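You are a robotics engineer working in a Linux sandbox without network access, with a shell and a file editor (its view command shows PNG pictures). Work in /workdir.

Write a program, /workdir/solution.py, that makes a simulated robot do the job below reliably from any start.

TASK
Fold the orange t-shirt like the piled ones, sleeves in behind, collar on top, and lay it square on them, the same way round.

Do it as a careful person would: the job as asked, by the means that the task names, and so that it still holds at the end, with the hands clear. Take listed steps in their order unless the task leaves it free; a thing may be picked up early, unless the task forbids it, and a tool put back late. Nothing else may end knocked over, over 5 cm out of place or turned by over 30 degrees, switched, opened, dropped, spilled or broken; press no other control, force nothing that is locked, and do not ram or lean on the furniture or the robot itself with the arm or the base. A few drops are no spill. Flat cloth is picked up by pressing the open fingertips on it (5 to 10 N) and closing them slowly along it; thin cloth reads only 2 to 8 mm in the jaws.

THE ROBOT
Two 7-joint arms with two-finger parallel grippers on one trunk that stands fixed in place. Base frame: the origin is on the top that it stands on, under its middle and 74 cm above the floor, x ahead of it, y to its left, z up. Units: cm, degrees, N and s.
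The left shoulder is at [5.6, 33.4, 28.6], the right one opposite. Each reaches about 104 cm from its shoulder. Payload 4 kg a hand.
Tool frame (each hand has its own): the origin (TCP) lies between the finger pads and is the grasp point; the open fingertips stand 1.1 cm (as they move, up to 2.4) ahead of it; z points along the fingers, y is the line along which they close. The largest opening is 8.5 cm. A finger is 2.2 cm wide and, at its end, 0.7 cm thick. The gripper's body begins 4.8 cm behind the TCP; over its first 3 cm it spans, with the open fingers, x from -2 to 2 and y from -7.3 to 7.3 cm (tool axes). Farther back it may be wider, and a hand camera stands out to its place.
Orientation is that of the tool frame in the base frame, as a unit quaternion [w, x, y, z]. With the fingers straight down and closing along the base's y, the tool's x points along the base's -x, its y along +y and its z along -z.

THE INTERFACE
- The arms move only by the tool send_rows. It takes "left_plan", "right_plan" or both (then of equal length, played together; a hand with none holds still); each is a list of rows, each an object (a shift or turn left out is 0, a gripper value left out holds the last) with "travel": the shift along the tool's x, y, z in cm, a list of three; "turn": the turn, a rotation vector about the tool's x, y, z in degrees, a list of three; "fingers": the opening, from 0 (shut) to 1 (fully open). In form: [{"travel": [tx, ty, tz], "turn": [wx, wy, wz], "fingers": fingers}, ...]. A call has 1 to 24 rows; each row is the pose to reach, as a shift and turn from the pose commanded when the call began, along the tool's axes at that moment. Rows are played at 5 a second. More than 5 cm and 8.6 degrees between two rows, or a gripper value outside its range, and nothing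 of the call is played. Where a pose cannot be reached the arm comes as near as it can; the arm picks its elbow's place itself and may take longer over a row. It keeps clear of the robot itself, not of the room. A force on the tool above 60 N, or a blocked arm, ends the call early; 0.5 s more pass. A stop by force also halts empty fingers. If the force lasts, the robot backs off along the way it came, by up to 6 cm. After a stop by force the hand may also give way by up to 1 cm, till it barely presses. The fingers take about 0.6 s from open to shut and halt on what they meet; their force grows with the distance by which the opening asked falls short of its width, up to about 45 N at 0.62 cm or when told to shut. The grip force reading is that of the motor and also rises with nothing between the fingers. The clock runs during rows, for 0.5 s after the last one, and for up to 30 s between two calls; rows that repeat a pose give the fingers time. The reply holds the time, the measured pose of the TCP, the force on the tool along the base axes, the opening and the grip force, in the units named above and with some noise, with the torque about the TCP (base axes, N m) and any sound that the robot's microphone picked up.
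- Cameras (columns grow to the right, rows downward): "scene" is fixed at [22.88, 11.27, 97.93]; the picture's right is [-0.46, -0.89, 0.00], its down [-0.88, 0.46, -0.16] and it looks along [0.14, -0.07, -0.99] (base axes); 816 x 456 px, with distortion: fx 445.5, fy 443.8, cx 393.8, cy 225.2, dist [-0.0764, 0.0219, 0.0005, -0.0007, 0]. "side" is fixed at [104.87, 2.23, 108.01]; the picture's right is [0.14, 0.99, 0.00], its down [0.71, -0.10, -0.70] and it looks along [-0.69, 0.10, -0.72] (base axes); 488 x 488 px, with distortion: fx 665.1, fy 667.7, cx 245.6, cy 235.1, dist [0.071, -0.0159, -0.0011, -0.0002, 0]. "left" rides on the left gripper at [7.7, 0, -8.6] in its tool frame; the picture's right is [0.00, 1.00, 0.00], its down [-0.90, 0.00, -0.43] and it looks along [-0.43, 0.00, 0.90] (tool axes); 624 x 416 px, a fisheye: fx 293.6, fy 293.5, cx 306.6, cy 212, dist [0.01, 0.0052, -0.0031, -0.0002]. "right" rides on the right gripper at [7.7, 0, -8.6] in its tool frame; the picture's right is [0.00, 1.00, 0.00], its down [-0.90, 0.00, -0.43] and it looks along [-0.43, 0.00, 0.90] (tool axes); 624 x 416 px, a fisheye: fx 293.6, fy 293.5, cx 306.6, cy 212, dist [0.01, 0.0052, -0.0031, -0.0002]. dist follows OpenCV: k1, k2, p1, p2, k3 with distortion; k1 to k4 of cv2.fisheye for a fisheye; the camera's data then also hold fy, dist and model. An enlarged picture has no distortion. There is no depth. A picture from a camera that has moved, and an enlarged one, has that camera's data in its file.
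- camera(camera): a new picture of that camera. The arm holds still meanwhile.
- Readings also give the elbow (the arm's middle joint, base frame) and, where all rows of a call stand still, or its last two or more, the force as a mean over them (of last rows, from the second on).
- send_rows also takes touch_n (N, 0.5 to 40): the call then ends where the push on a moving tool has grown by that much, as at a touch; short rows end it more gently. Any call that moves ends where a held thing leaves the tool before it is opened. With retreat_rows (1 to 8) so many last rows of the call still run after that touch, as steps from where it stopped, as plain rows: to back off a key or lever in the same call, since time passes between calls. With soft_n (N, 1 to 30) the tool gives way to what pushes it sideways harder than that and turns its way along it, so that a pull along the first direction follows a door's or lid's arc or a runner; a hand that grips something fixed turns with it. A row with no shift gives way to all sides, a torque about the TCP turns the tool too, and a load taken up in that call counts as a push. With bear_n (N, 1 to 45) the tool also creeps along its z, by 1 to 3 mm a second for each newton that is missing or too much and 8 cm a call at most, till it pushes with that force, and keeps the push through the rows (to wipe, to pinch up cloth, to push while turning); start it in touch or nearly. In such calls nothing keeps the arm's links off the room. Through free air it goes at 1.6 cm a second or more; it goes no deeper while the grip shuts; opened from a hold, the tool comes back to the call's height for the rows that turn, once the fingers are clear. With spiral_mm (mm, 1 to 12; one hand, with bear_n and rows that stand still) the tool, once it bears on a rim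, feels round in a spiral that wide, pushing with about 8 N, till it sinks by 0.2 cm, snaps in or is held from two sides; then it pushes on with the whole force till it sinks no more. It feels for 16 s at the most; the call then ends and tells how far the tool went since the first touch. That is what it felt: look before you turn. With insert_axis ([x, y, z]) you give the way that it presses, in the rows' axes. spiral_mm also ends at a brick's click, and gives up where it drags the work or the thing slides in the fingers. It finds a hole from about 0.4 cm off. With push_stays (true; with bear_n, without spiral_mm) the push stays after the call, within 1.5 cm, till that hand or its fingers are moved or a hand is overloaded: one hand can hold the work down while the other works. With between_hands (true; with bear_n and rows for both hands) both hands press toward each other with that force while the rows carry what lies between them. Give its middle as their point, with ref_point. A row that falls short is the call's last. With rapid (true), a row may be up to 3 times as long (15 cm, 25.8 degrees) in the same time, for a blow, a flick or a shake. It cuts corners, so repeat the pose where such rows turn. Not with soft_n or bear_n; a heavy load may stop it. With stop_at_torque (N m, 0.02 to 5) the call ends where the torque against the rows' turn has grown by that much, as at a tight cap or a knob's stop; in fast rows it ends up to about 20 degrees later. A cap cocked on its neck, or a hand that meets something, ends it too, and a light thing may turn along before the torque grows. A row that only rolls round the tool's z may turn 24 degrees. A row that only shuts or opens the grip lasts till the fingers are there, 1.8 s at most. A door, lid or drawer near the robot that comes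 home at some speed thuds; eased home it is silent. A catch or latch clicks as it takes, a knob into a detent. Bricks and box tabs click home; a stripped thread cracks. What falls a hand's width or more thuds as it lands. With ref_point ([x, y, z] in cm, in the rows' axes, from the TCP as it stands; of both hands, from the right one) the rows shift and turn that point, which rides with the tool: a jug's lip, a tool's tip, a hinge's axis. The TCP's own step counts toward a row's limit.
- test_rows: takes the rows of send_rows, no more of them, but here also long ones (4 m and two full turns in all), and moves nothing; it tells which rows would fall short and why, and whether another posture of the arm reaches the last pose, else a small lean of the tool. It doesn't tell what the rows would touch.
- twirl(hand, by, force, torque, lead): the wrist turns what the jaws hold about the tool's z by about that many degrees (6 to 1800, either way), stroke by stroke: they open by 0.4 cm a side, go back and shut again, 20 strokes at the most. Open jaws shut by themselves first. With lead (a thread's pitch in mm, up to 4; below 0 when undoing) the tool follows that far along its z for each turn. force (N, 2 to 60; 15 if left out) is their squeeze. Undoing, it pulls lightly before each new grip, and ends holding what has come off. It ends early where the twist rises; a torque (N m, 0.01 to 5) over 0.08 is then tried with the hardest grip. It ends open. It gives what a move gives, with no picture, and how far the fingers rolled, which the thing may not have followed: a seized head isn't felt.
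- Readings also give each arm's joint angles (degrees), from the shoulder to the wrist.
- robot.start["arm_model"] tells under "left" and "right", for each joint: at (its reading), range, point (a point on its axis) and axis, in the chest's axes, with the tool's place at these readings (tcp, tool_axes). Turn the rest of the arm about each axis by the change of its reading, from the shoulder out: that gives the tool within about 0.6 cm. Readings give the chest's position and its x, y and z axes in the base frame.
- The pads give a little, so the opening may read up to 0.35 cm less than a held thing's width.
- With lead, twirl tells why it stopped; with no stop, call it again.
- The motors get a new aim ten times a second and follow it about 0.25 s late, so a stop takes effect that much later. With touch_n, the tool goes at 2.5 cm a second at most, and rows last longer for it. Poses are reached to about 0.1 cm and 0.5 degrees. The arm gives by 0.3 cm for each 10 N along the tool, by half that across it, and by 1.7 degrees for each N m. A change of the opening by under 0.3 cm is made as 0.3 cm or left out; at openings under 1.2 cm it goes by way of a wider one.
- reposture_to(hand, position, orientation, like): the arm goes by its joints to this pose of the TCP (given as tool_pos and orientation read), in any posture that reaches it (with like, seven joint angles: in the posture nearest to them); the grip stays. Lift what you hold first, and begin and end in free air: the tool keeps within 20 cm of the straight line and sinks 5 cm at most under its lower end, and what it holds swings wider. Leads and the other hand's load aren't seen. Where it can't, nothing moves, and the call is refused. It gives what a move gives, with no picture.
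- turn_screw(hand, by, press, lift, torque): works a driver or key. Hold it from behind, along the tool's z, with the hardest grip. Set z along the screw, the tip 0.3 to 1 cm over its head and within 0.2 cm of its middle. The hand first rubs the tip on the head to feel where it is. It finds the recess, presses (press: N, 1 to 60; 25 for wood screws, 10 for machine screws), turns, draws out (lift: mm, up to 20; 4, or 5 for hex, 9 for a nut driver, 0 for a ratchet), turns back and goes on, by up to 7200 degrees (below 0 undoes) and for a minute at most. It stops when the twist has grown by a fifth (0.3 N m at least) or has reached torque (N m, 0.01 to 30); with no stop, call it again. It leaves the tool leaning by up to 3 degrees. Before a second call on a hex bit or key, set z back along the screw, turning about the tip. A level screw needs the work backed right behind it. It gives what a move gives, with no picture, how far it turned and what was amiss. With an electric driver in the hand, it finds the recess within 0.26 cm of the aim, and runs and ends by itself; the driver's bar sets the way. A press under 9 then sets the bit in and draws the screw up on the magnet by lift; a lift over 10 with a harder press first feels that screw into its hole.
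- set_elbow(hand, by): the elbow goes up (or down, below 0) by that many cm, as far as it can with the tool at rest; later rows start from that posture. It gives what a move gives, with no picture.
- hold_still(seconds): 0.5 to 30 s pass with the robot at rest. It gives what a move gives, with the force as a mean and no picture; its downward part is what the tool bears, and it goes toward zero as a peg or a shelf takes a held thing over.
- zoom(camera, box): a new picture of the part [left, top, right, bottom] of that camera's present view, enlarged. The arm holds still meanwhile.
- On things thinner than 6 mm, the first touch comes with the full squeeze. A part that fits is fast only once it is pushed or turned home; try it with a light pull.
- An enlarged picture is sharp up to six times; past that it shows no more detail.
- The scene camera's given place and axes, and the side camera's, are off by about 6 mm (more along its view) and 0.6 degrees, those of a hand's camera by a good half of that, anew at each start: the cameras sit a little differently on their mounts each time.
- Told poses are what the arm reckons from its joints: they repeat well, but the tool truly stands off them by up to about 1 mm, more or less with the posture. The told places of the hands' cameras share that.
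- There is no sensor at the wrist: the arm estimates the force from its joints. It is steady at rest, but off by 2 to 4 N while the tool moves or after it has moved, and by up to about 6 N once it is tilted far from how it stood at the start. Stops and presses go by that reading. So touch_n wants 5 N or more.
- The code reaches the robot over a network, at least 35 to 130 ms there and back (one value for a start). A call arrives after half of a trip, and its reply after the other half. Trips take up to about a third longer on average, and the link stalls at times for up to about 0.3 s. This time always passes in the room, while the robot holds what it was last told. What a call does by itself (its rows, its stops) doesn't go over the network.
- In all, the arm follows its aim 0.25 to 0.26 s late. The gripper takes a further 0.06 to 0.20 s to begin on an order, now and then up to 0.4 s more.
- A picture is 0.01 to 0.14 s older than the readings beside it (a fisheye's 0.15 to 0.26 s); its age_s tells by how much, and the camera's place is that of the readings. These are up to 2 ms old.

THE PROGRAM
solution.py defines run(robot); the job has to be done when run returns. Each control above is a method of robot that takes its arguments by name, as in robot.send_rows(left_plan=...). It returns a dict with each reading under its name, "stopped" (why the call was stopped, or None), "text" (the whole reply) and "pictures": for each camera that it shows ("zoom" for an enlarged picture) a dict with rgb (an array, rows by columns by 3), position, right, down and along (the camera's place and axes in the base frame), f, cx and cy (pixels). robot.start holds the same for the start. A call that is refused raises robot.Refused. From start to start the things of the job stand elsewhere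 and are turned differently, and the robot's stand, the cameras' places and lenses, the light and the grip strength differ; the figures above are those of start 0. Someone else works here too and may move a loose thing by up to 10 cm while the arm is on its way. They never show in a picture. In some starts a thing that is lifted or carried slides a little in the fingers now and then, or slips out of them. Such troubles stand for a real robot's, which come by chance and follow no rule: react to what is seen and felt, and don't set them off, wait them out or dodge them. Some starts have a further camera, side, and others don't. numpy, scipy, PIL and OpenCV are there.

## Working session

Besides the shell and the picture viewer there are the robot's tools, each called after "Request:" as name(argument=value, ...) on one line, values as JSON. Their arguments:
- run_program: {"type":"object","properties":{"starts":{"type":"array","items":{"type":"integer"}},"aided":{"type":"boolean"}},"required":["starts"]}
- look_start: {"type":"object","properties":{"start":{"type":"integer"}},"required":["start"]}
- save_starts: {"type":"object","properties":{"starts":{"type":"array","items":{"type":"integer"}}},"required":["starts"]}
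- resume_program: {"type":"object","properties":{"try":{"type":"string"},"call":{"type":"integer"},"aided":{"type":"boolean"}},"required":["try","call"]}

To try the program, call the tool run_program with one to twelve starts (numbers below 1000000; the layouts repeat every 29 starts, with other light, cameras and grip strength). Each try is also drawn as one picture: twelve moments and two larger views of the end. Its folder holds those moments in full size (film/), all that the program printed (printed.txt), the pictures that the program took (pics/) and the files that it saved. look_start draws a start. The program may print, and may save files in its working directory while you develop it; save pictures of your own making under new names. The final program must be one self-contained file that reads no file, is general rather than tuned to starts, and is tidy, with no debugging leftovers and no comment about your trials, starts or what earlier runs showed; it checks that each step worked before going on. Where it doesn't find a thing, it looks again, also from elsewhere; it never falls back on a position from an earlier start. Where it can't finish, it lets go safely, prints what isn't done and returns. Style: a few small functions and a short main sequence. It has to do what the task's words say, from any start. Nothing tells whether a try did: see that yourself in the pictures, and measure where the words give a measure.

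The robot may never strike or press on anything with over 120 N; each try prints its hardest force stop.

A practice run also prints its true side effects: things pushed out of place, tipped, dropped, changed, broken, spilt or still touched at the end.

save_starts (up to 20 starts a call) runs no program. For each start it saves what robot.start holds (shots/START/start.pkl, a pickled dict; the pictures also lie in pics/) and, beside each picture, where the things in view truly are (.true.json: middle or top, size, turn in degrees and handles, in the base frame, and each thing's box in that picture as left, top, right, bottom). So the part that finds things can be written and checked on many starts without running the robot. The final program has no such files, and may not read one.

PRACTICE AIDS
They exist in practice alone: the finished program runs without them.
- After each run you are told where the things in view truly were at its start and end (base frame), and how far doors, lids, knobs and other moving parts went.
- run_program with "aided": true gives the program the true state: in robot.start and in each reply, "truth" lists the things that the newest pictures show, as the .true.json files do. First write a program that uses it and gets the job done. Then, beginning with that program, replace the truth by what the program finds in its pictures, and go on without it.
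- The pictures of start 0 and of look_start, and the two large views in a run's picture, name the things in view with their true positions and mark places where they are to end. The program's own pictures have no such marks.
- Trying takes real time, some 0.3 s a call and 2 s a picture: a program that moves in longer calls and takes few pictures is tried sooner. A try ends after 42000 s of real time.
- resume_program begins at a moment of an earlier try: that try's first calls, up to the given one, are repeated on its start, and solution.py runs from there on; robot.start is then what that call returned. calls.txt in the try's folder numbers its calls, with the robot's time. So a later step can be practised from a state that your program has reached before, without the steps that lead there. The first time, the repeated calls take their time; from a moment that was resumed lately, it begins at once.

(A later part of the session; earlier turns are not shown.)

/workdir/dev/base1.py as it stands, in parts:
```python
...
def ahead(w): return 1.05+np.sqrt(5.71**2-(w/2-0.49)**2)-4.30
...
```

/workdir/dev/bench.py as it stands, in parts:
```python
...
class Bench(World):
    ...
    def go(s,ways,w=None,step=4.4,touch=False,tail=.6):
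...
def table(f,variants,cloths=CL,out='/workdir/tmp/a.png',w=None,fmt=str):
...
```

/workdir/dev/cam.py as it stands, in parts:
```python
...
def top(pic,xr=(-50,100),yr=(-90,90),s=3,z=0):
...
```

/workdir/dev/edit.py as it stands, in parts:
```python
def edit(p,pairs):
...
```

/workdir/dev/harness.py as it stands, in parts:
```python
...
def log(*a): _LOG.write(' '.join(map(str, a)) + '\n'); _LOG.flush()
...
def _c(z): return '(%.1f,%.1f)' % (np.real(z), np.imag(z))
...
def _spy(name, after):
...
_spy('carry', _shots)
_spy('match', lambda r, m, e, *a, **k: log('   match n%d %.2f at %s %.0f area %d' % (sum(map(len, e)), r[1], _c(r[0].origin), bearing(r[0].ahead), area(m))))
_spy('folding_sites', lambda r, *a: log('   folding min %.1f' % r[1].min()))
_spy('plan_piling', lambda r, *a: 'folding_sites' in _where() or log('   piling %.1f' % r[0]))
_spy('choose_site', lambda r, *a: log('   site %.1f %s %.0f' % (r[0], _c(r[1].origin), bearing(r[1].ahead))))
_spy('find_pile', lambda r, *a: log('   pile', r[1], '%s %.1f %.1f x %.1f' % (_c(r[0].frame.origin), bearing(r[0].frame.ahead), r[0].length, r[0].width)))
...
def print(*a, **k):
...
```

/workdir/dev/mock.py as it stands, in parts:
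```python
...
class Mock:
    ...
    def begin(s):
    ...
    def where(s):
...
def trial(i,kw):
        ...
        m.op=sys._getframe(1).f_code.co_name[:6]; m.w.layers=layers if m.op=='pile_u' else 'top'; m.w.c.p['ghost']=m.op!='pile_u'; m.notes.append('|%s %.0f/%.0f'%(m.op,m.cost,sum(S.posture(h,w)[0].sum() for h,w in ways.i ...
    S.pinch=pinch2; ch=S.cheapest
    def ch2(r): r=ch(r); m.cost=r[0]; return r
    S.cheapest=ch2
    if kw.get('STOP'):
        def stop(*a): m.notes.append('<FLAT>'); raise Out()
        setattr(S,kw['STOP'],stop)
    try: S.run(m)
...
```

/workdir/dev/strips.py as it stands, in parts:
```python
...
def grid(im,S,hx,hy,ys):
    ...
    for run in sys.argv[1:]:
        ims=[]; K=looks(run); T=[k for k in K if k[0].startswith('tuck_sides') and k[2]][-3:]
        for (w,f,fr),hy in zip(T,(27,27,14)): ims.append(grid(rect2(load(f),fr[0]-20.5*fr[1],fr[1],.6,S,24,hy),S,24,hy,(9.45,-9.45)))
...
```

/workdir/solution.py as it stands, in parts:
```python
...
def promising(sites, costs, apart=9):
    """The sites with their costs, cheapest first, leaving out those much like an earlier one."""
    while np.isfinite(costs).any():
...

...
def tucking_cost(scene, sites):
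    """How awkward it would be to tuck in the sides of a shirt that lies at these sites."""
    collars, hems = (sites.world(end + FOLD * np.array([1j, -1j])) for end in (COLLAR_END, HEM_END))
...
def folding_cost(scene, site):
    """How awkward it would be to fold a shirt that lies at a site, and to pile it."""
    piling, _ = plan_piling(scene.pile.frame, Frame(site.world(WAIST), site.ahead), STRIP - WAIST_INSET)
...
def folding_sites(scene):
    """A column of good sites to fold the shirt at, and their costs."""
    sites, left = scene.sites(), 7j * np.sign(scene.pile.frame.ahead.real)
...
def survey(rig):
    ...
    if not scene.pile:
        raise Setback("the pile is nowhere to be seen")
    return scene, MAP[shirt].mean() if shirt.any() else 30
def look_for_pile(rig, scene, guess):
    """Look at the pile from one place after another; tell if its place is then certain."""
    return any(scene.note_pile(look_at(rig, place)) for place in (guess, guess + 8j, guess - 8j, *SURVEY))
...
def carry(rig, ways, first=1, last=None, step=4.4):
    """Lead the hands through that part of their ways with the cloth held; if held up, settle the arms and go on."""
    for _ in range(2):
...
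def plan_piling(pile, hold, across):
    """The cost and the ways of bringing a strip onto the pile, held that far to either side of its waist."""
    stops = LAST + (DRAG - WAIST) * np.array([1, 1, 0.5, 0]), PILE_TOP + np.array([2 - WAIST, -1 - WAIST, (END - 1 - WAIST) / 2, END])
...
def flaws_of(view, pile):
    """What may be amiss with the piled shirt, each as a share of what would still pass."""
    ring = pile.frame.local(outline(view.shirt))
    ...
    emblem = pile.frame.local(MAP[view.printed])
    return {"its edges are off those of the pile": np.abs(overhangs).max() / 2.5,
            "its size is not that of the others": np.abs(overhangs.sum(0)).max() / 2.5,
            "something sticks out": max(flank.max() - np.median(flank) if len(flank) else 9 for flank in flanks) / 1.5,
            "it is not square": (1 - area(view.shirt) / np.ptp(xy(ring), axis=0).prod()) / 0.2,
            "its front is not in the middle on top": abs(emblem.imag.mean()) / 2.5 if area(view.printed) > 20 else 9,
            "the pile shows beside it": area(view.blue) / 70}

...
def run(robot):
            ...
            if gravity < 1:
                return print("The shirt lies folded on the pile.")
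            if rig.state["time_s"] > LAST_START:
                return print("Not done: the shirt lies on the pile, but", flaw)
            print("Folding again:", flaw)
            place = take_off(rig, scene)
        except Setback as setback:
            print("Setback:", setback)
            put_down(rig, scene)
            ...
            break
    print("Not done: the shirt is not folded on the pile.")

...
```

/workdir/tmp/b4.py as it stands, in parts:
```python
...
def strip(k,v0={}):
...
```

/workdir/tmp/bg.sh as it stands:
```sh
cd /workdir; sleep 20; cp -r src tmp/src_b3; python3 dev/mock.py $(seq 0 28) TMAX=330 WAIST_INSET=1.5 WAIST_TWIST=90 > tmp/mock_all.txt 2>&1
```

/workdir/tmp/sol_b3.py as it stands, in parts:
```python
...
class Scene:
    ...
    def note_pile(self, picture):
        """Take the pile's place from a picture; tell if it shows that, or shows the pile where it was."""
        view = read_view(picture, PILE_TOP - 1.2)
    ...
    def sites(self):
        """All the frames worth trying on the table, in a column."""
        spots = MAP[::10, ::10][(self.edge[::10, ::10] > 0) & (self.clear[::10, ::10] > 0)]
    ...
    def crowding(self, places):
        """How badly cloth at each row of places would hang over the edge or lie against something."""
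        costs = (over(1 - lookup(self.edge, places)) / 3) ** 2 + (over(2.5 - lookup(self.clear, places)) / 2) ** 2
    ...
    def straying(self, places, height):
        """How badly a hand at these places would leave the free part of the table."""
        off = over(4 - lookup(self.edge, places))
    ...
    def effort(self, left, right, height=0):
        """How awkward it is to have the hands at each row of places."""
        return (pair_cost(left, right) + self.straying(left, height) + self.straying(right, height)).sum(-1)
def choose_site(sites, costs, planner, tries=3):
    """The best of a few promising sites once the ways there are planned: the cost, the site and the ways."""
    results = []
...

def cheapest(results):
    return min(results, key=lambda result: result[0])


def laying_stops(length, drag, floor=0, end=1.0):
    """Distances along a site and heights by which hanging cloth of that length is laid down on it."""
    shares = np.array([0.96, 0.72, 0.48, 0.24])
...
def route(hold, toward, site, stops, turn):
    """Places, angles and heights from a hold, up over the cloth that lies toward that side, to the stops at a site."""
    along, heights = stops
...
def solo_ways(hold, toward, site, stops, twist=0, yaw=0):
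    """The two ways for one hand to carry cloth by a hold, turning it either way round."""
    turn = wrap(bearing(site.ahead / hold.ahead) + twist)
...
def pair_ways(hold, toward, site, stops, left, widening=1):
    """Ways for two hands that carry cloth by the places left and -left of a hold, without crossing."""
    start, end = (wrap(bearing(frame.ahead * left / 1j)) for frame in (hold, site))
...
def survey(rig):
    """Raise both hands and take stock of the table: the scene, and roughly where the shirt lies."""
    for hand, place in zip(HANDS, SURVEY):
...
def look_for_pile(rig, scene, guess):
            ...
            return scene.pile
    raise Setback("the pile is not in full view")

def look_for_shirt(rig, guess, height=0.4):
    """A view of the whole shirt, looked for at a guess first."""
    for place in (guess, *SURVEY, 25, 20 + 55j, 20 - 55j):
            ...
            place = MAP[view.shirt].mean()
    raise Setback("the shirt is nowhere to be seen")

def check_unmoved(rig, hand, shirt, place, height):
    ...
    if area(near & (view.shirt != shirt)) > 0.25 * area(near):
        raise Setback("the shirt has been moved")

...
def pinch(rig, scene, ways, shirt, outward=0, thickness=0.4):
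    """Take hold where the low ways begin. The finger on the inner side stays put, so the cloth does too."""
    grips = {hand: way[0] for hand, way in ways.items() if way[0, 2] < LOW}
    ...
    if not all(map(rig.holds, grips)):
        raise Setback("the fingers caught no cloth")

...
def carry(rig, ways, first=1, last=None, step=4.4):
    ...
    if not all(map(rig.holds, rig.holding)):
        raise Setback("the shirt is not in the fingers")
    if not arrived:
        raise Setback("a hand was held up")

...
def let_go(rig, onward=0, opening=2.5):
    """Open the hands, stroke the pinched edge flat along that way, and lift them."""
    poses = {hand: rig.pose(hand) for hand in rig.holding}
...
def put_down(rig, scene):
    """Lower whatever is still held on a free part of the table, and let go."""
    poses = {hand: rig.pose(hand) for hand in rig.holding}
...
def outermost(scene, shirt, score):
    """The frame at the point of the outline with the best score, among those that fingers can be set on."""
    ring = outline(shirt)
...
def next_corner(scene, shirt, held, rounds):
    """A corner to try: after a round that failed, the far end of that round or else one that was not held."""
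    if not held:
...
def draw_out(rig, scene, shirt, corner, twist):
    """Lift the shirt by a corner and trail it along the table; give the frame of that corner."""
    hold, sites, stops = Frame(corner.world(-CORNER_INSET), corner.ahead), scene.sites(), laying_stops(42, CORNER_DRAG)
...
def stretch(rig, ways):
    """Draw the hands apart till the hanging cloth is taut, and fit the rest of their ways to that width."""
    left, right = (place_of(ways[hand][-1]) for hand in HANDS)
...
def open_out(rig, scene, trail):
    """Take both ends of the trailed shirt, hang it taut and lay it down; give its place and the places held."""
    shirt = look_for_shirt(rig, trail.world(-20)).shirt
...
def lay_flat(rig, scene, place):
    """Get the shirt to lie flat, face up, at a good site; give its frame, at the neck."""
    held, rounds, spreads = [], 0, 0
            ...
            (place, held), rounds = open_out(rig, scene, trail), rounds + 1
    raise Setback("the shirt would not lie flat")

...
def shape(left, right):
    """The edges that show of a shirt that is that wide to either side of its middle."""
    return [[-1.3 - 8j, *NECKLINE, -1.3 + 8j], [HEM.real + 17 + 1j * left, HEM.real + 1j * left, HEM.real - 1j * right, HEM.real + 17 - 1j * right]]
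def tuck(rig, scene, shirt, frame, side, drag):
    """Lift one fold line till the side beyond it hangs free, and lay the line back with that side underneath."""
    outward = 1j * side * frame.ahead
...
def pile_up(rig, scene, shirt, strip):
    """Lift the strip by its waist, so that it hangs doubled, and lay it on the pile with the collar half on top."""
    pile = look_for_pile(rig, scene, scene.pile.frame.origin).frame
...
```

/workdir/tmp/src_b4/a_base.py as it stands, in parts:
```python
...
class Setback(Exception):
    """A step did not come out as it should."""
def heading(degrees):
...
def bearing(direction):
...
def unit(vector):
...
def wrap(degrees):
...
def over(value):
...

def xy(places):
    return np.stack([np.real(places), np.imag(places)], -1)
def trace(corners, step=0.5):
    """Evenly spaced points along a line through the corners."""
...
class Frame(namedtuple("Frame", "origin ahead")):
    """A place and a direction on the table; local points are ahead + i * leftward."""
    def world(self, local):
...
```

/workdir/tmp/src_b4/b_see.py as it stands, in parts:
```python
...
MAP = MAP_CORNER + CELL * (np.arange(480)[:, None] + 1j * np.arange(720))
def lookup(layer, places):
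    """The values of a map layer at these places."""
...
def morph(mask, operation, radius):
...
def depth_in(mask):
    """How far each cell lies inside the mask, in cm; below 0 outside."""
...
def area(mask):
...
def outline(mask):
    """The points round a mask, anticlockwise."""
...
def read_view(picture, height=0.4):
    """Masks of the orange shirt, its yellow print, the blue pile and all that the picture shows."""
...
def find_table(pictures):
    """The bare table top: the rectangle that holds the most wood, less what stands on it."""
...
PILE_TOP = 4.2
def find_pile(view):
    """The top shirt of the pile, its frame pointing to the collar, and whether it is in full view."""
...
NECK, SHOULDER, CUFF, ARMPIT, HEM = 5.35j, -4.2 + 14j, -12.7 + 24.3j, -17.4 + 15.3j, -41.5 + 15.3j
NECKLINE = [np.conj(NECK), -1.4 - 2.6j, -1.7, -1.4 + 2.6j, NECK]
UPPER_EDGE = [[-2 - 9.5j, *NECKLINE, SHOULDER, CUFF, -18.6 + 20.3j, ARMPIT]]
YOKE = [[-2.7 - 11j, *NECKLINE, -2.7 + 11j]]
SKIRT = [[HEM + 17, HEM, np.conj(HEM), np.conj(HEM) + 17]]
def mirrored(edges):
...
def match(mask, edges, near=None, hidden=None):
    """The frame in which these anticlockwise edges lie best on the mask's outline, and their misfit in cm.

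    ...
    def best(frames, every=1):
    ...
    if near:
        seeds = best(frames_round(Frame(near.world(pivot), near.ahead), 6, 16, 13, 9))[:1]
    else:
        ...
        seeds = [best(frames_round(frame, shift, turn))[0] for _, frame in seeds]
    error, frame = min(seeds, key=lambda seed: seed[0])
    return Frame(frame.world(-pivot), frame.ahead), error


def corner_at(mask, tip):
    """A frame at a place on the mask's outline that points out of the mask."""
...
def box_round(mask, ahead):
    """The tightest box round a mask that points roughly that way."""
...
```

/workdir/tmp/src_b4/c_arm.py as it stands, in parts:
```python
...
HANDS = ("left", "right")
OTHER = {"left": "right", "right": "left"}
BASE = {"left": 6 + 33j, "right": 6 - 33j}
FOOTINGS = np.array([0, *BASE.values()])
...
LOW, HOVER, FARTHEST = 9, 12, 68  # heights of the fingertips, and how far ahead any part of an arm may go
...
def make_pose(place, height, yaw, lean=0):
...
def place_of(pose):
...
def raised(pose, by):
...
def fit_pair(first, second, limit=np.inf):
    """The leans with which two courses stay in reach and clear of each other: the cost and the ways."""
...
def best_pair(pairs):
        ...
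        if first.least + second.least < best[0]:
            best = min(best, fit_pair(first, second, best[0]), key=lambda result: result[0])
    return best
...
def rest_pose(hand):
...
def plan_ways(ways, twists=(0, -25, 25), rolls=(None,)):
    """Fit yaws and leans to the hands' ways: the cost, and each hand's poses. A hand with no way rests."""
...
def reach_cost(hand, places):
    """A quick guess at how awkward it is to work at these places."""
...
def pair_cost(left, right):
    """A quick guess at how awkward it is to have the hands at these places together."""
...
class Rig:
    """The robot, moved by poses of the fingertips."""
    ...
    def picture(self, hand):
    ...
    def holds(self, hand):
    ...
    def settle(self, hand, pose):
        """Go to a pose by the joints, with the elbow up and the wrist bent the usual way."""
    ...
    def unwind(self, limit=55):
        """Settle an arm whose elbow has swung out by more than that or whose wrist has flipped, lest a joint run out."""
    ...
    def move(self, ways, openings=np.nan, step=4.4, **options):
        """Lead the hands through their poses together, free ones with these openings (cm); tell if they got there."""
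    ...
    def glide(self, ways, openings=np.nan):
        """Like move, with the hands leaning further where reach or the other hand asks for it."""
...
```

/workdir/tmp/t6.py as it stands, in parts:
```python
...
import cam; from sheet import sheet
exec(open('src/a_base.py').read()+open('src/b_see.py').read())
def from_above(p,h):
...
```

```bash
cd /workdir; cat > src/d_job.py <<'E'


# ---------------------------------------------------------------- places

FOLD, TAPER = 8.6, 0.4  # a side is lifted that far from the middle: a little less at the collar, more at the hem
STRIP = 9.4  # how far from the middle that fold ends up
COLLAR_END, WAIST, HEM_END = -3.9, -22.3, -39.5  # where along its length the shirt is pinched for folding
HANGING = 4  # the stop of a route at which the cloth hangs ready to be laid

# Points all over the flat shirt, and over the shirt as it is trailed by one hand and laid down by two.
BODY = np.r_[NECK, -NECK, np.add.outer(np.linspace(SHOULDER.real, HEM.real, 6), np.linspace(-1j, 1j, 4) * HEM.imag).flat]
SLEEVES = np.array([-7 + 18j, -14 + 21j, -7 - 18j, -14 - 21j])
TRAILED = np.add.outer([-8j, 8j], [-12, -22, -32, -41]).ravel()
OPENED = np.r_[trace([22j, -14 + 20j, -29 + 14j, -31, -30 - 15j, -21 - 17j, -22j], 7),
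               np.add.outer([-2, -15], [-9j, 0, 9j]).flat]


class Scene:
    """The table and the pile as last seen, and the sites at which the shirt could be folded."""

    def __init__(self, pictures):
        top, self.foreign = find_table(pictures)
        self.edge, self.pile, self.pile_seen_whole, self.folding = depth_in(top), None, False, None
        self.clear = self.clearance()

    def clearance(self):
        taken = self.foreign | (np.abs(MAP[..., None] - FOOTINGS) < 6).any(2)
        return -depth_in(taken | self.on_pile(MAP))

    def on_pile(self, places, margin=0.5):
        if not self.pile:
            return np.zeros(np.shape(places), bool)
        return (np.abs(xy(self.pile.frame.local(places))) < np.array(self.pile[1:]) / 2 + margin).all(-1)

    def place_pile(self, pile):
        moved = not self.pile or abs(pile.frame.origin - self.pile.frame.origin) > 2
        self.pile = pile
        self.clear = self.clearance()
        if moved:
            self.folding = folding_sites(self)

    def note_pile(self, picture):
        """Take the pile's place from a picture; tell if it shows that, or shows the pile where it was."""
        view = read_view(picture, PILE_TOP - 1.2)
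        if area(view.blue) < 200:
            return False
        pile, whole = find_pile(view)
        if whole or not self.pile_seen_whole:
            self.place_pile(pile)
            self.pile_seen_whole = whole
        return whole or self.pile_seen_whole and self.on_pile(MAP[view.blue], 1.2).mean() > 0.95

    def sites(self):
        """All the frames worth trying on the table, in a column."""
        spots = MAP[::10, ::10][(self.edge[::10, ::10] > 0) & (self.clear[::10, ::10] > 0)]
        spots = spots[(spots.real > 8) & (np.abs(spots) < 70)]
        return Frame(*(grid.reshape(-1, 1) for grid in np.meshgrid(spots, heading(np.arange(0, 360, 10)))))

    def crowding(self, places, overhang=1.0):
        """How badly cloth at each row of places would hang over the edge or lie against something."""
        hanging, lying = over(1 - lookup(self.edge, places)) / 3, over(2.5 - lookup(self.clear, places)) / 2
        return (overhang * hanging ** 2 + lying ** 2).sum(-1)

    def straying(self, places, height):
        """How badly a hand at these places would leave the free part of the table."""
        off = over(4 - lookup(self.edge, places))
        if np.ndim(height) or height >= LOW:
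            return (np.minimum(off, over(np.abs(places) - 55)) / 2) ** 2
        return ((off + over(5 - lookup(self.clear, places)) + over(np.abs(places) - 58) / 2) / 2) ** 2

    def effort(self, left, right, height=0):
        """How awkward it is to have the hands at each row of places."""
        return (pair_cost(left, right) + self.straying(left, height) + self.straying(right, height)).sum(-1)


def cheapest(results):
    return min(results, key=lambda result: result[0])


def promising(sites, costs, apart=9):
    """The sites with their costs, cheapest first, leaving out those much like an earlier one."""
    while np.isfinite(costs).any():
        k = np.argmin(costs)
        site = Frame(sites.origin[k, 0], sites.ahead[k, 0])
        yield costs[k], site
        alike = (np.abs(sites.origin - site.origin) < apart) & (np.abs(sites.ahead - site.ahead) < apart / 22)
        costs = np.where(alike[:, 0], np.inf, costs)


def choose_site(sites, costs, planner, tries=4):
    """The best of a few promising sites once the ways there are planned: the cost, the site and the ways."""
    results = []
    for guess, site in itertools.islice(promising(sites, costs), tries):
        if results and guess + 1.5 > cheapest(results)[0]:
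            break
        cost, ways = planner(site)
        results.append((guess + cost, site, ways))
    return cheapest(results)


def laying_stops(length, drag, spare=3):
    """Distances along a site and heights by which hanging cloth of that length is laid down on it."""
    shares = np.array([0.96, 0.72, 0.48, 0.24])
    along = np.r_[-length - drag - 2, -(length + drag) * shares, -2, 0]
    return along, np.r_[length + spare, length * shares + 0.5, 3.5, 1]


def route(hold, toward, site, stops, turn):
    """Places, angles and heights from a hold, up over the cloth that lies toward that side, to the stops at a site."""
    along, heights = stops
    peeled, shares = hold.origin + toward * heights[0] / 4, np.array([0, 1 / 3, 2 / 3])
    places = np.r_[hold.origin, peeled + shares * (site.world(along[0]) - peeled), site.world(along)]
    angles = bearing(hold.ahead) + turn * np.r_[0, shares, np.ones(len(along))]
    return places, angles, np.r_[0, 0.7 * heights[0], heights[0] + 2.5, heights[0] + 2.5, heights]


def solo_ways(hold, site, stops, twist):
    """The two ways for one hand to carry cloth by a hold, turning it either way round."""
    turn = wrap(bearing(site.ahead / hold.ahead) + twist)
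    routes = [route(hold, -hold.ahead, site, stops, turn + more) for more in (0, -360 * np.sign(turn))]
    return [make_pose(places, heights, angles) for places, angles, heights in routes]


def pair_ways(hold, toward, site, stops, left, widening=1):
    """Ways for two hands that carry cloth by the places left and -left of a hold, without crossing."""
    start, end = (wrap(bearing(frame.ahead * left / 1j)) for frame in (hold, site))
    places, angles, heights = route(hold, toward, site, stops, end - start)
    left = left * np.where(np.arange(len(places)) > HANGING, widening, 1)
    return {hand: make_pose(places + sign * left * heading(angles), heights, angles + 90)
            for hand, sign in zip(HANDS, (1, -1))}


def carrying_cost(scene, sites, stops, left):
    along, heights = (values[[0, 2, 3, 4]] for values in stops)
    return (0.7 * scene.effort(sites.world(along + left), sites.world(along - left), heights)
            + scene.effort(sites.world(left), sites.world(-left)))


def tucking_cost(scene, sites):
    """How awkward it would be to tuck in the sides of a shirt that lies at these sites."""
    collars, hems = (sites.world(end + FOLD * np.array([1j, -1j])) for end in (COLLAR_END, HEM_END))
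    return np.minimum(scene.effort(collars, hems), scene.effort(hems, collars))


def lying_cost(scene, sites):
    return scene.crowding(sites.world(BODY)) + scene.crowding(sites.world(SLEEVES), 0.2)


def folding_cost(scene, site):
    """How awkward it would be to fold a shirt that lies at a site, and to pile it."""
    piling, _ = plan_piling(scene.pile.frame, Frame(site.world(WAIST), site.ahead), STRIP - WAIST_INSET)
    return piling + tucking_cost(scene, site)


def folding_sites(scene):
    """A column of good sites to fold the shirt at, and their costs."""
    sites, left = scene.sites(), 7j * np.sign(scene.pile.frame.ahead.real)
    guesses = tucking_cost(scene, sites) + lying_cost(scene, sites)
    guesses += scene.effort(sites.world(WAIST + left), sites.world(WAIST - left))
    shortlist = [site for _, site in itertools.islice(promising(sites, guesses, 5), 80)]
    sites = Frame(*np.transpose(shortlist)[..., None])
    return sites, lying_cost(scene, sites) + [folding_cost(scene, site) for site in shortlist]


# ---------------------------------------------------------------- looking

SURVEY = (43 + 26j, 43 - 26j)


def look_pose(hand, place, height=46):
    outward = unit(place - BASE[hand])
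    distance = np.clip(abs(place - BASE[hand]), 20, 60)
    lean = np.clip(distance - 27, 0, 12)
    return make_pose(BASE[hand] + (distance + 7 - lean) * outward, height, bearing(outward), lean * outward)


def look_at(rig, place):
    """A picture of a place from the nearer hand, with the other one out of the way."""
    hand, other = sorted(HANDS, key=lambda hand: abs(place - BASE[hand]))
    rig.travel({hand: look_pose(hand, place), other: rest_pose(other)}, 8.5)
    rig.unwind(33)
    return rig.picture(hand)


def survey(rig):
    """Raise both hands and take stock of the table: the scene, and roughly where the shirt lies."""
    for hand, place in zip(HANDS, SURVEY):
        rig.settle(hand, look_pose(hand, place, 48))
    pictures = [rig.picture(hand) for hand in HANDS]
    views, scene = [read_view(picture) for picture in pictures], Scene(pictures)
    shirt, blue = max((view.shirt for view in views), key=area), max((view.blue for view in views), key=area)
    look_for_pile(rig, scene, MAP[blue].mean() if blue.any() else 30)
    if not scene.pile:
        raise Setback("the pile is nowhere to be seen")
    return scene, MAP[shirt].mean() if shirt.any() else 30


def look_for_pile(rig, scene, guess):
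    """Look at the pile from one place after another; tell if its place is then certain."""
    return any(scene.note_pile(look_at(rig, place)) for place in (guess, guess + 8j, guess - 8j, *SURVEY))


def look_for_shirt(rig, guess, height=0.4):
    """A view of the whole shirt, looked for at a guess first."""
    for place in (guess, *SURVEY, 25, 20 + 55j, 20 - 55j):
        for looks_left in (2, 1, 0):
            view = read_view(look_at(rig, place), height)
            if area(view.shirt) < 100:
                break
            if not looks_left or area(morph(view.shirt, cv2.MORPH_DILATE, 1) & ~view.seen) < 4:
                return view
            place = MAP[view.shirt].mean()
    raise Setback("the shirt is nowhere to be seen")


def check_unmoved(rig, hand, shirt, place, height):
    view = read_view(rig.picture(hand), height)
    near = view.seen & (np.abs(MAP - place) < 7)
    if area(near & (view.shirt != shirt)) > 0.25 * area(near):
        raise Setback("the shirt has been moved")


# ---------------------------------------------------------------- handling

Pinch = namedtuple("Pinch", "gape press")  # the opening and the force with which the fingers are set on the cloth
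LIGHT, DEEP = Pinch(3, 6), Pinch(6, 10)  # for the top layer, and for the one below it as well
RUB = 0.34 * np.array([1, -0.5, 0.5, -0.5, 0.5])


def pinch(rig, scene, ways, shirt, outward=0, kind=LIGHT):
    """Take hold where the low ways begin. The finger on the inner side stays put, so the cloth does too."""
    grips = {hand: way[0] for hand, way in ways.items() if way[0, 2] < LOW}
    shifts, landings = {}, {}
    for hand, grip in grips.items():
        axis, floor = heading(grip[3] + 90), PILE_TOP * scene.on_pile(place_of(grip), 1)
        shifts[hand] = make_pose(axis * (outward / axis).real * kind.gape / 2, 0, 0)
        landings[hand] = raised(grip + shifts[hand], floor + 1.1 * np.sin(np.radians(np.hypot(*grip[4:]))))
    hovering = {hand: raised(landings[hand], HOVER) if hand in grips else way[0] for hand, way in ways.items()}
    rig.travel(hovering, kind.gape)
    rig.unwind()
    for hand, grip in grips.items():
        check_unmoved(rig, hand, shirt, place_of(grip), landings[hand][2] + 0.4)
    rig.move({hand: [raised(pose, 2)] for hand, pose in landings.items()})
    press_and_close(rig, landings, shifts, kind)
    rig.holding.update(grips)
    if not all(map(rig.holds, grips)):
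        raise Setback("the fingers caught no cloth")


def press_and_close(rig, landings, shifts, kind):
    """Set the open fingertips on the cloth and close them slowly along it, rubbing a little."""
    for hand, pose in landings.items():
        rig.move({hand: [raised(pose, -pose[2] - 1)]}, touch_n=kind.press)
    shares = np.array([0.2, 0.4, 0.6, 0.85, 0.85])[:, None]
    ways = {hand: rig.pose(hand) - shares * shifts[hand] + make_pose(RUB * heading(pose[3]), 0, 0)
            for hand, pose in landings.items()}
    rig.move(ways, np.r_[np.linspace(kind.gape, 1.3, 4)[1:], 0, 0])


def carry(rig, ways, first=1, last=None, step=4.4):
    """Lead the hands through that part of their ways with the cloth held; if held up, settle the arms and go on."""
    for _ in range(2):
        rest = {hand: way[first:last] for hand, way in ways.items()}
        arrived = rig.move(rest, step=step)
        if not all(map(rig.holds, rig.holding)):
            raise Setback("the shirt is not in the fingers")
        if arrived:
            return
        rig.unwind(15)
        first += np.argmin(sum(np.linalg.norm((rest[hand] - rig.pose(hand))[:, :3], axis=1) for hand in rest))
    raise Setback("a hand was held up")


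def hang(rig, ways):
    carry(rig, ways, 1, HANGING + 1)
    rig.unwind(60)


def let_go(rig, onward=0, opening=2.5):
    """Open the hands, stroke the pinched edge flat along that way, and lift them."""
    poses = {hand: rig.pose(hand) for hand in rig.holding}
    rig.holding.clear()
    stroke = make_pose(np.array([0, 0.5, 1, 1]) * onward, [0, 0.2, 0.8, HOVER], 0)
    rig.glide({hand: pose + stroke for hand, pose in poses.items()}, opening)


def put_down(rig, scene):
    """Lower whatever is still held on a free part of the table, and let go."""
    poses = {hand: rig.pose(hand) for hand in rig.holding}
    places = [place_of(pose) for hand, pose in poses.items() if rig.holds(hand) and pose[2] > LOW]
    if places:
        room = np.minimum(scene.edge, scene.clear).clip(max=20) - over(22 - MAP.real)
        free = MAP.flat[np.argmax(room - np.abs(MAP - np.mean(places)) / 6)]
        shift = np.array([0, 1, 1]) * (free - np.mean(places))
        rig.glide({hand: make_pose(place_of(pose) + shift, [48, 48, LOW], pose[3]) for hand, pose in poses.items()})
    if poses:
        let_go(rig)


@contextlib.contextmanager
def recovering(rig, scene):
    """Try something; after a setback, say so and get the hands free."""
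    try:
        yield
    except (Setback, rig.robot.Refused) as setback:
        print("Setback:", setback)
        put_down(rig, scene)


# ---------------------------------------------------------------- spreading

NEAR_INSET, FAR_INSET = 2, 5  # how far inside its ends the trailed shirt is held
TWISTS = (50, -40, 140)  # how far the hanging shirt is turned before it is trailed, round by round
Grip = namedtuple("Grip", "along across inset")  # where two hands hold the flat shirt, and how far inside its edge
BY_HEM, BY_SHOULDERS, BY_NECK = Grip(-38, 13.3, 3), Grip(-6.7, 12.5, 3), Grip(-2.7, 5.8, 2.5)


def outermost(scene, shirt, score):
    """The frame at the point of the outline with the best score, among those that fingers can be set on."""
    ring = outline(shirt)
    hindrance = 4 * over(1 - lookup(scene.edge, ring)) + 2 * over(1.5 - lookup(scene.clear, ring))
    return corner_at(shirt, ring[np.argmax(score(ring) - hindrance)])


def broad_corner(scene, shirt):
    middle, rounded = MAP[shirt].mean(), depth_in(morph(shirt, cv2.MORPH_OPEN, 3))
    return outermost(scene, shirt, lambda ring: np.abs(ring - middle) + 0.8 * lookup(rounded, ring))


def next_corner(scene, shirt, held, rounds):
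    """A corner to try: after a round that failed, the far end of that round or else one that was not held."""
    if not held:
        return broad_corner(scene, shirt)
    if rounds % 3:
        return outermost(scene, shirt, lambda ring: np.abs(ring - held[0]) - np.abs(ring - held[1]) / 2)
    middle = MAP[shirt].mean()
    return outermost(scene, shirt, lambda ring: np.abs(ring - middle) - over(12 - np.abs(ring - np.c_[held])).sum(0))


def draw_out(rig, scene, shirt, corner, twist):
    """Lift the shirt by a corner and trail it along the table; give the frame of that corner."""
    hold, sites, stops = Frame(corner.world(-NEAR_INSET), corner.ahead), scene.sites(), laying_stops(42, 6)
    ends = [sites.origin, sites.world(-39)]
    costs = scene.effort(*ends[::-1 if scene.pile.frame.ahead.real < 0 else 1]) + scene.crowding(sites.world(TRAILED))
    stop_places, results = sites.world(stops[0][::2]), []
    for hand in HANDS:
        def planner(site):
            return cheapest([plan_ways({hand: way}, (0, -15, 15)) for way in solo_ways(hold, site, stops, twist)])

        carrying = reach_cost(hand, stop_places) + scene.straying(stop_places, stops[1][::2])
        results.append(choose_site(sites, costs + carrying.sum(1) + reach_cost(hand, hold.origin), planner))
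    _, site, ways = cheapest(results)
    pinch(rig, scene, ways, shirt)
    hang(rig, ways)
    carry(rig, ways, HANGING + 1)
    let_go(rig)
    return site


def stretch(rig, scene, ways):
    """Draw the hands apart till the hanging cloth is taut, and fit the rest of their ways to that width."""
    def apart():
        return abs(place_of(rig.pose("left") - rig.pose("right")))

    planned = place_of(ways["left"][-1] - ways["right"][-1])
    outward = make_pose(unit(planned) * (52 - apart()) / 2, 0, 0)
    rig.move({"left": [rig.pose("left") + outward], "right": [rig.pose("right") - outward]}, touch_n=5)
    change, results = unit(planned) * (apart() - 1) - planned, []
    for share in (0.5, 0.25, 0.75, 0, 1):
        moved = {hand: make_pose(place_of(ways[hand]) + part * change, *ways[hand].T[2:4])[HANGING:]
                 for hand, part in zip(HANDS, (share, share - 1))}
        cost, moved = plan_ways(moved)
        results.append((cost + abs(share - 0.5) + scene.effort(*(place_of(moved[hand][-1:]) for hand in HANDS)), moved))
    return cheapest(results)[1]


def opening_cost(scene, sites, stops, nearward, leftward):
    """How awkward it is to lay the opened shirt at these sites, with its near end and the left hand to those sides."""
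    shoulders = [sites.world(-8 + 22 * nearward), sites.world(-23 + 8 * nearward)]
    cloth = sites.world(OPENED.real + nearward * OPENED.imag)
    far_off = sum(over(np.abs(sites.world(-13) - base) - 58)[:, 0] / 6 for base in BASE.values())
    return (carrying_cost(scene, sites, stops, 23 * leftward) + scene.crowding(cloth) + far_off ** 2
            + scene.effort(*shoulders[::1 if nearward == leftward else -1]) + 1.5 * nearward.imag)


def plan_opening(scene, near, far):
    """The best site and ways for laying the shirt down by the holds at its two ends."""
    span, sites, stops, results = near.origin - far.origin, scene.sites(), laying_stops(32, 3), []
    for nearward, leftward in itertools.product((1j, -1j), repeat=2):
        hold, left = Frame(far.origin + span / 2, unit(span) / nearward), leftward * abs(span) / 2

        def planner(site):
            ways = pair_ways(hold, 0, site, stops, left, 46 / abs(span))
            for hand, corner in zip(HANDS, (near, far) if nearward == leftward else (far, near)):
                ways[hand][0, 3] += np.clip(bearing((corner.ahead / span) ** 2) / 2, -45, 45)
            return plan_ways(ways, (0, -20, 20))

        if pair_cost(hold.world(left), hold.world(-left)) < pair_cost(hold.world(-left), hold.world(left)) + 3:
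            turning = np.abs(sites.ahead - hold.ahead)[:, 0] ** 2 / 2
            results.append(choose_site(sites, opening_cost(scene, sites, stops, nearward, leftward) + turning, planner))
    return cheapest(results)[1:]


def open_out(rig, scene, trail):
    """Take both ends of the trailed shirt, hang it taut and lay it down; give its place and the places held."""
    shirt = look_for_shirt(rig, trail.world(-20)).shirt
    near = outermost(scene, shirt, lambda ring: trail.local(ring).real - np.abs(trail.local(ring).imag) / 4)
    far = outermost(scene, shirt, lambda ring: np.abs(ring - near.origin))
    near, far = Frame(near.world(-NEAR_INSET), near.ahead), Frame(far.world(-FAR_INSET), far.ahead)
    site, ways = plan_opening(scene, near, far)
    pinch(rig, scene, ways, shirt)
    hang(rig, ways)
    laying = stretch(rig, scene, ways)
    carry(rig, laying)
    let_go(rig, 2 * site.ahead)
    order = sorted(HANDS, key=lambda hand: abs(place_of(ways[hand][0]) - near.origin))
    return site.world(-13), [place_of(laying[hand][-1]) for hand in order]


def edge_hold(scene, shirt, frame, grip):
    """A hold for two hands just inside the cloth's edge ahead of a frame, and the local place of its left end."""
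    local = frame.local(MAP[morph(shirt, cv2.MORPH_OPEN, 1)])
    score = local.real - 1.5 * over(3 - np.abs(lookup(scene.clear, frame.world(local - 1)))) ** 2
    left, right = (frame.world(local[np.argmax(score - 4 * np.abs(local.imag - side))] - grip.inset)
                   for side in (grip.across, -grip.across))
    return Frame((left + right) / 2, unit(left - right) / 1j), 1j * abs(left - right) / 2


def spread(rig, scene, shirt, frame, grip, turn_over=False):
    """Lift the shirt by one end and lay it where it can be folded; give its place."""
    from_middle = grip.along - HEM.real / 2
    end, (flats, folding), results = np.sign(from_middle), scene.folding, []
    hold, across = edge_hold(scene, shirt, Frame(frame.origin, end * frame.ahead), grip)
    outward, hold = hold.ahead, Frame(hold.origin, -hold.ahead if turn_over else hold.ahead)
    sites, stops = Frame(flats.world(grip.along), end * flats.ahead), laying_stops(abs(from_middle) - HEM.real / 2, 3, 5)
    for left in (across, -across):
        def planner(site):
            return plan_ways(pair_ways(hold, -outward, site, stops, left), (0, -25, 25, -55, 55))

        costs = folding + carrying_cost(scene, sites, stops, left) + pair_cost(hold.world(left), hold.world(-left))
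        results.append(choose_site(sites, costs, planner))
    _, site, ways = cheapest(results)
    pinch(rig, scene, ways, shirt, outward)
    hang(rig, ways)
    carry(rig, ways, HANGING + 1)
    let_go(rig, 4 * site.ahead)
    return site.world(-14)


def sleeves_aside(scene, shirt, frame):
    """Tell that no sleeve lies on the body: each one shows beside it, or hangs over the table's edge."""
    local = frame.local(MAP[shirt])
    return all(area((side * local.imag > HEM.imag + 1) & (local.real > WAIST)) > 9
               or lookup(scene.edge, frame.world(-12 + 18j * side)) < 1 for side in (1, -1))


def ready_to_fold(scene, view, frame, lifts):
    """Tell if the flat shirt lies face up and at a good enough site; less will do after several lifts."""
    return (area(view.printed) > 10 and (lifts > 2 or sleeves_aside(scene, view.shirt, frame))
            and folding_cost(scene, frame) < scene.folding[1].min() + 10 + 10 * lifts)


def lay_flat(rig, scene, place):
    """Get the shirt to lie flat, face up, at a good site; give its frame, at the neck."""
    held, rounds, lifts = [], 0, 0
    for _ in range(10):
        view = look_for_shirt(rig, place)
        face_down = area(view.printed) < 1.5
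        whole_misfit, whole = match(view.shirt, SKIRT + YOKE)
        skirt_misfit, skirt = match(view.shirt, SKIRT, hidden=scene.edge < 0.5)
        upper_misfit, upper = cheapest([match(view.shirt, edges) for edges in (UPPER_EDGE, mirrored(UPPER_EDGE))])
        flat = whole_misfit < 1 and skirt_misfit < 0.72
        if flat and ready_to_fold(scene, view, whole, lifts):
            return whole
        if flat or skirt_misfit < 0.75 and lifts % 4 < 3:
            chest_shows = skirt.local(MAP[view.shirt]).real.max() > -6
            place = spread(rig, scene, view.shirt, whole if flat else skirt, BY_HEM, face_down and chest_shows)
            lifts += 1
        elif upper_misfit < 0.65:
            place = spread(rig, scene, view.shirt, upper, BY_SHOULDERS, face_down)
            lifts += 1
        else:
            trail = draw_out(rig, scene, view.shirt, next_corner(scene, view.shirt, held, rounds), TWISTS[rounds % 3])
            (place, held), rounds, lifts = open_out(rig, scene, trail), rounds + 1, 0
    raise Setback("the shirt would not lie flat")


# ---------------------------------------------------------------- folding

WAIST_INSET = 3.2  # how far inside its sides the strip is held
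SLACK, ROLL = 0.4, 12  # while it hangs the hands close in and roll inward, which keeps the tucked sides in
LAST_STOP = -9.5  # where along the pile the waist is set down
ROUNDING = 1.1  # by how much a folded shirt is larger than its top looks


def shape(left, right):
    """The edges that show of a shirt that is that wide to either side of its middle."""
    hem = HEM.real + 1j * np.array([left, left, -right, -right]) + [17, 0, 0, 17]
    return [[-1.3 - 8j, *NECKLINE, -1.3 + 8j], hem]


def tuck(rig, scene, shirt, frame, side, drag):
    """Lift one fold line till the side beyond it hangs free, and lay the line back with that side underneath."""
    outward, local = 1j * side * frame.ahead, frame.local(MAP[shirt])
    line = local.real[np.abs(local.imag - side * (FOLD - 1)) < 1]
    ends = min(np.percentile(line, 99.5) - 2.7, COLLAR_END + 1), line.min() + 2
    inward, heights = np.array([0, 4.2, 14, 7, -drag]), [0, 10.4, 16, 8, 1.2]
    ways = [make_pose(frame.world(end + 1j * side * fold) - inward * outward, heights, bearing(frame.ahead))
            for end, fold in zip(ends, (FOLD - TAPER, FOLD + TAPER))]
    _, ways = cheapest([plan_ways(dict(zip(order, ways)), (0, -12, 12)) for order in (HANDS, HANDS[::-1])])
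    pinch(rig, scene, ways, shirt)
    carry(rig, ways, 1, 3)
    carry(rig, ways, 3, step=3)
    let_go(rig, outward)


def plan_piling(pile, hold, across):
    """The cost and the ways of bringing a strip onto the pile, held that far to either side of its waist."""
    length, shares = -WAIST - 1, np.array([1, 1, 0.5, 0])
    stops = LAST_STOP + length * shares, PILE_TOP + length * shares + [3, 0, 1.2, 2.4]
    ways = pair_ways(hold, 0, pile, stops, 1j * across * np.sign(pile.ahead.real))
    inward = np.r_[0, np.ones(len(shares) + 2), 0] * unit(place_of(ways["right"] - ways["left"]))
    closing_in = make_pose(SLACK * inward, 0, 0, ROLL * inward)
    return plan_ways({"left": ways["left"] + closing_in, "right": ways["right"] - closing_in}, (0,), range(-40, 41, 10))


def pile_up(rig, scene, shirt, strip):
    """Lift the strip by its waist, so that it hangs doubled, and lay it on the pile with the collar half on top."""
    if not look_for_pile(rig, scene, scene.pile.frame.origin):
        raise Setback("the pile is not in full view")
    waist, local = strip.length / 2 + WAIST, strip.frame.local(MAP[shirt])
    low, high = np.percentile(local.imag[np.abs(local.real - waist) < 2], [1, 99])
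    hold = Frame(strip.frame.world(waist + 0.5j * (low + high)), strip.frame.ahead)
    _, ways = plan_piling(scene.pile.frame, hold, (high - low) / 2 - WAIST_INSET)
    pinch(rig, scene, ways, shirt, kind=DEEP)
    hang(rig, ways)
    carry(rig, ways, HANGING + 1, step=2.5)
    let_go(rig, 0, 3.5)


def fold_and_pile(rig, scene, frame):
    """Tuck both sides under, sleeves and all, till nothing stands out; then double the strip onto the pile."""
    widths = {1: HEM.imag, -1: HEM.imag}
    for _ in range(6):
        shirt = look_for_shirt(rig, frame.world(-20), 0.6).shirt
        misfit, frame = match(shirt, shape(*widths.values()), frame)
        if misfit > 1.4:
            break
        across = frame.local(MAP[shirt]).imag
        standing_out = [side for side in widths if (side * across).max() > STRIP + 1.6]
        with recovering(rig, scene):
            if not standing_out:
                return pile_up(rig, scene, shirt, box_round(shirt, frame.ahead))
            side = max(standing_out, key=widths.get)
            tuck(rig, scene, shirt, frame, side, drag=1 if widths[-side] > STRIP else 0)
            widths[side] = STRIP
    raise Setback("the shirt is out of shape")


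def flaws_of(view, pile):
    """What may be amiss with the piled shirt, each as a share of what would still pass."""
    ring, emblem = pile.frame.local(outline(view.shirt)), pile.frame.local(MAP[view.printed])
    overhangs = np.array([xy(ring).max(0), -xy(ring).min(0)]) - (np.array(pile[1:]) + ROUNDING) / 2
    flanks = [side * ring.imag[(side * ring.imag > 5) & (np.abs(ring.real) < 9)] for side in (1, -1)]
    return {"its edges are off those of the pile": np.abs(overhangs).max() / 2.5,
            "its size is not that of the others": np.abs(overhangs.sum(0)).max() / 2.5,
            "something sticks out": max(flank.max() - np.median(flank) if len(flank) else 9 for flank in flanks) / 1.5,
            "it is not square": (1 - area(view.shirt) / np.ptp(xy(ring), axis=0).prod()) / 0.2,
            "its front is not in the middle on top": abs(emblem.imag.mean()) / 2.5 if area(view.printed) > 20 else 9,
            "the pile shows beside it": area(view.blue) / 70}


def inspect(rig, scene):
    """A view of the piled shirt, its worst flaw and how grave that is."""
    view = look_for_shirt(rig, scene.pile.frame.origin, PILE_TOP + 1)
    return view, *max(flaws_of(view, scene.pile).items(), key=lambda flaw: flaw[1])


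# ---------------------------------------------------------------- the job

LAST_REFOLD, TIME_LIMIT = 620, 900  # s


def run(robot):
    rig, scene = Rig(robot), None
    for _ in range(12):
        with recovering(rig, scene):
            if not scene:
                scene, place = survey(rig)
                continue
            fold_and_pile(rig, scene, lay_flat(rig, scene, place))
            view, flaw, gravity = inspect(rig, scene)
            if gravity < 1:
                return print("The shirt lies folded on the pile.")
            if rig.state["time_s"] > LAST_REFOLD:
                return print("Not done: the shirt lies on the pile, but", flaw)
            print("Folding again:", flaw)
            place = spread(rig, scene, view.shirt, box_round(view.shirt, scene.pile.frame.ahead).frame, BY_NECK)
        if rig.state["time_s"] > TIME_LIMIT:
            break
    print("Not done: the shirt is not folded on the pile.")
E
python3 - <<'E'
import sys; sys.path.insert(0,'dev'); from edit import edit
edit('src/b_see.py',[
('''"""The frame in which these anticlockwise edges lie best on the mask's outline, and their misfit in cm.''','''"""The least misfit in cm of these anticlockwise edges on the mask's outline, and the frame in which they lie so.'''),
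("near.ahead), 6, 16, 13, 9))[:1]","near.ahead), 12, 24, 25, 13), 2)[:1]"),
("    return Frame(frame.world(-pivot), frame.ahead), error\n","    return error, Frame(frame.world(-pivot), frame.ahead)\n"),
("    error, frame = min(seeds, key=lambda seed: seed[0])\n","    error, frame = cheapest(seeds)\n")])
edit('src/d_job.py',[('''def cheapest(results):
    return min(results, key=lambda result: result[0])


''','')])
edit('src/a_base.py',[('def xy(places):','''def cheapest(results):
    return min(results, key=lambda result: result[0])


def xy(places):''')])
edit('src/c_arm.py',[("best = min(best, fit_pair(first, second, best[0]), key=lambda result: result[0])","best = cheapest([best, fit_pair(first, second, best[0])])"),
('OTHER = {"left": "right", "right": "left"}\n','')])
edit('dev/harness.py',[("r[1], _c(r[0].origin), bearing(r[0].ahead), area(m))","r[0], _c(r[1].origin), bearing(r[1].ahead), area(m))"),
("_spy('choose_site'","_spy('ready_to_fold', lambda r, sc, v, f, n: log('   ready', r, n, area(v.printed), sleeves_aside(sc, v.shirt, f), '%.1f' % tucking_cost(sc, f)))\n_spy('choose_site'")])
edit('dev/mock.py',[("ch=S.cheapest\n    def ch2(r): r=ch(r); m.cost=r[0]; return r","ch=S.cheapest\n    def ch2(r):\n        r=ch(r)\n        if sys._getframe(1).f_code.co_name not in ('best_pair',): m.cost=r[0]\n        return r")])
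E
grep -n "OTHER" src/*; python3 dev/build.py; awk 'length>120{print FILENAME": "FNR": "length}' src/*; sed -i 's/tuck_sides/fold_and_pile/' dev/strips.py; sed -i "s/k\[0\].startswith('fold_and_pile')/re.match('tuck_sides|fold_and_pile',k[0])/" dev/strips.py; (time python3 dev/mock.py 13 17 cloth=3 TMAX=300 extra="('harness.py',)") 2>&1 | cut -c1-620
```

```text
src/c_arm.py: 63: 121
src/c_arm.py: 76: 130
src/c_arm.py: 93: 129
src/c_arm.py: 186: 123
src/c_arm.py: 207: 121
src/c_arm.py: 228: 121
src/d_job.py: 11: 121
src/d_job.py: 431: 121
13 A BAD z-1.0 L35.6 W41.8 s13.1 e[3.1,9.6,49.6,-26.7] top0.62 t300 act145 cpu13 wall91 |draw_o 3/1 |open_o 13/0 |spread 41/3 ~runwi57 |tuck 8/1 |tuck 1/0 |pile_u 0/1 ~runwi-43 <Folding again: its edges are off those of the pile> |spread 41/1 |spread 42/3 ~lunwi35 ~runwi38 |tuck 13/4 |tuck 2/0 |tuck 8/1 <TMAX> 
      m:_g/carry/_logge=2#143 m:let_go/glide/_logge=2#146
17 A BAD z-2.2 L41.8 W44.0 s16.5 e[0.0,18.9,45.1,-20.0] top0.52 t300 act155 cpu13 wall91 |draw_o 6/1 |open_o 25/0 ~lunwi-36 ~runwi44 |spread 48/0 |draw_o 6/1 ~lunwi57 ~runwi-51 |open_o 24/0 |spread 71/17 |spread 100/36 |spread 68/0 |spread 37/0 |spread 68/0 |spread 37/0 <TMAX> 
      s:_g/carry/_logge=16#117l[20,23,46,-20,0,0] s:spread/pinch/_logge=9#112l[8,9,2,-69,-4,10]

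real	1m32.694s
user	3m0.684s
sys	0m2.187s
```

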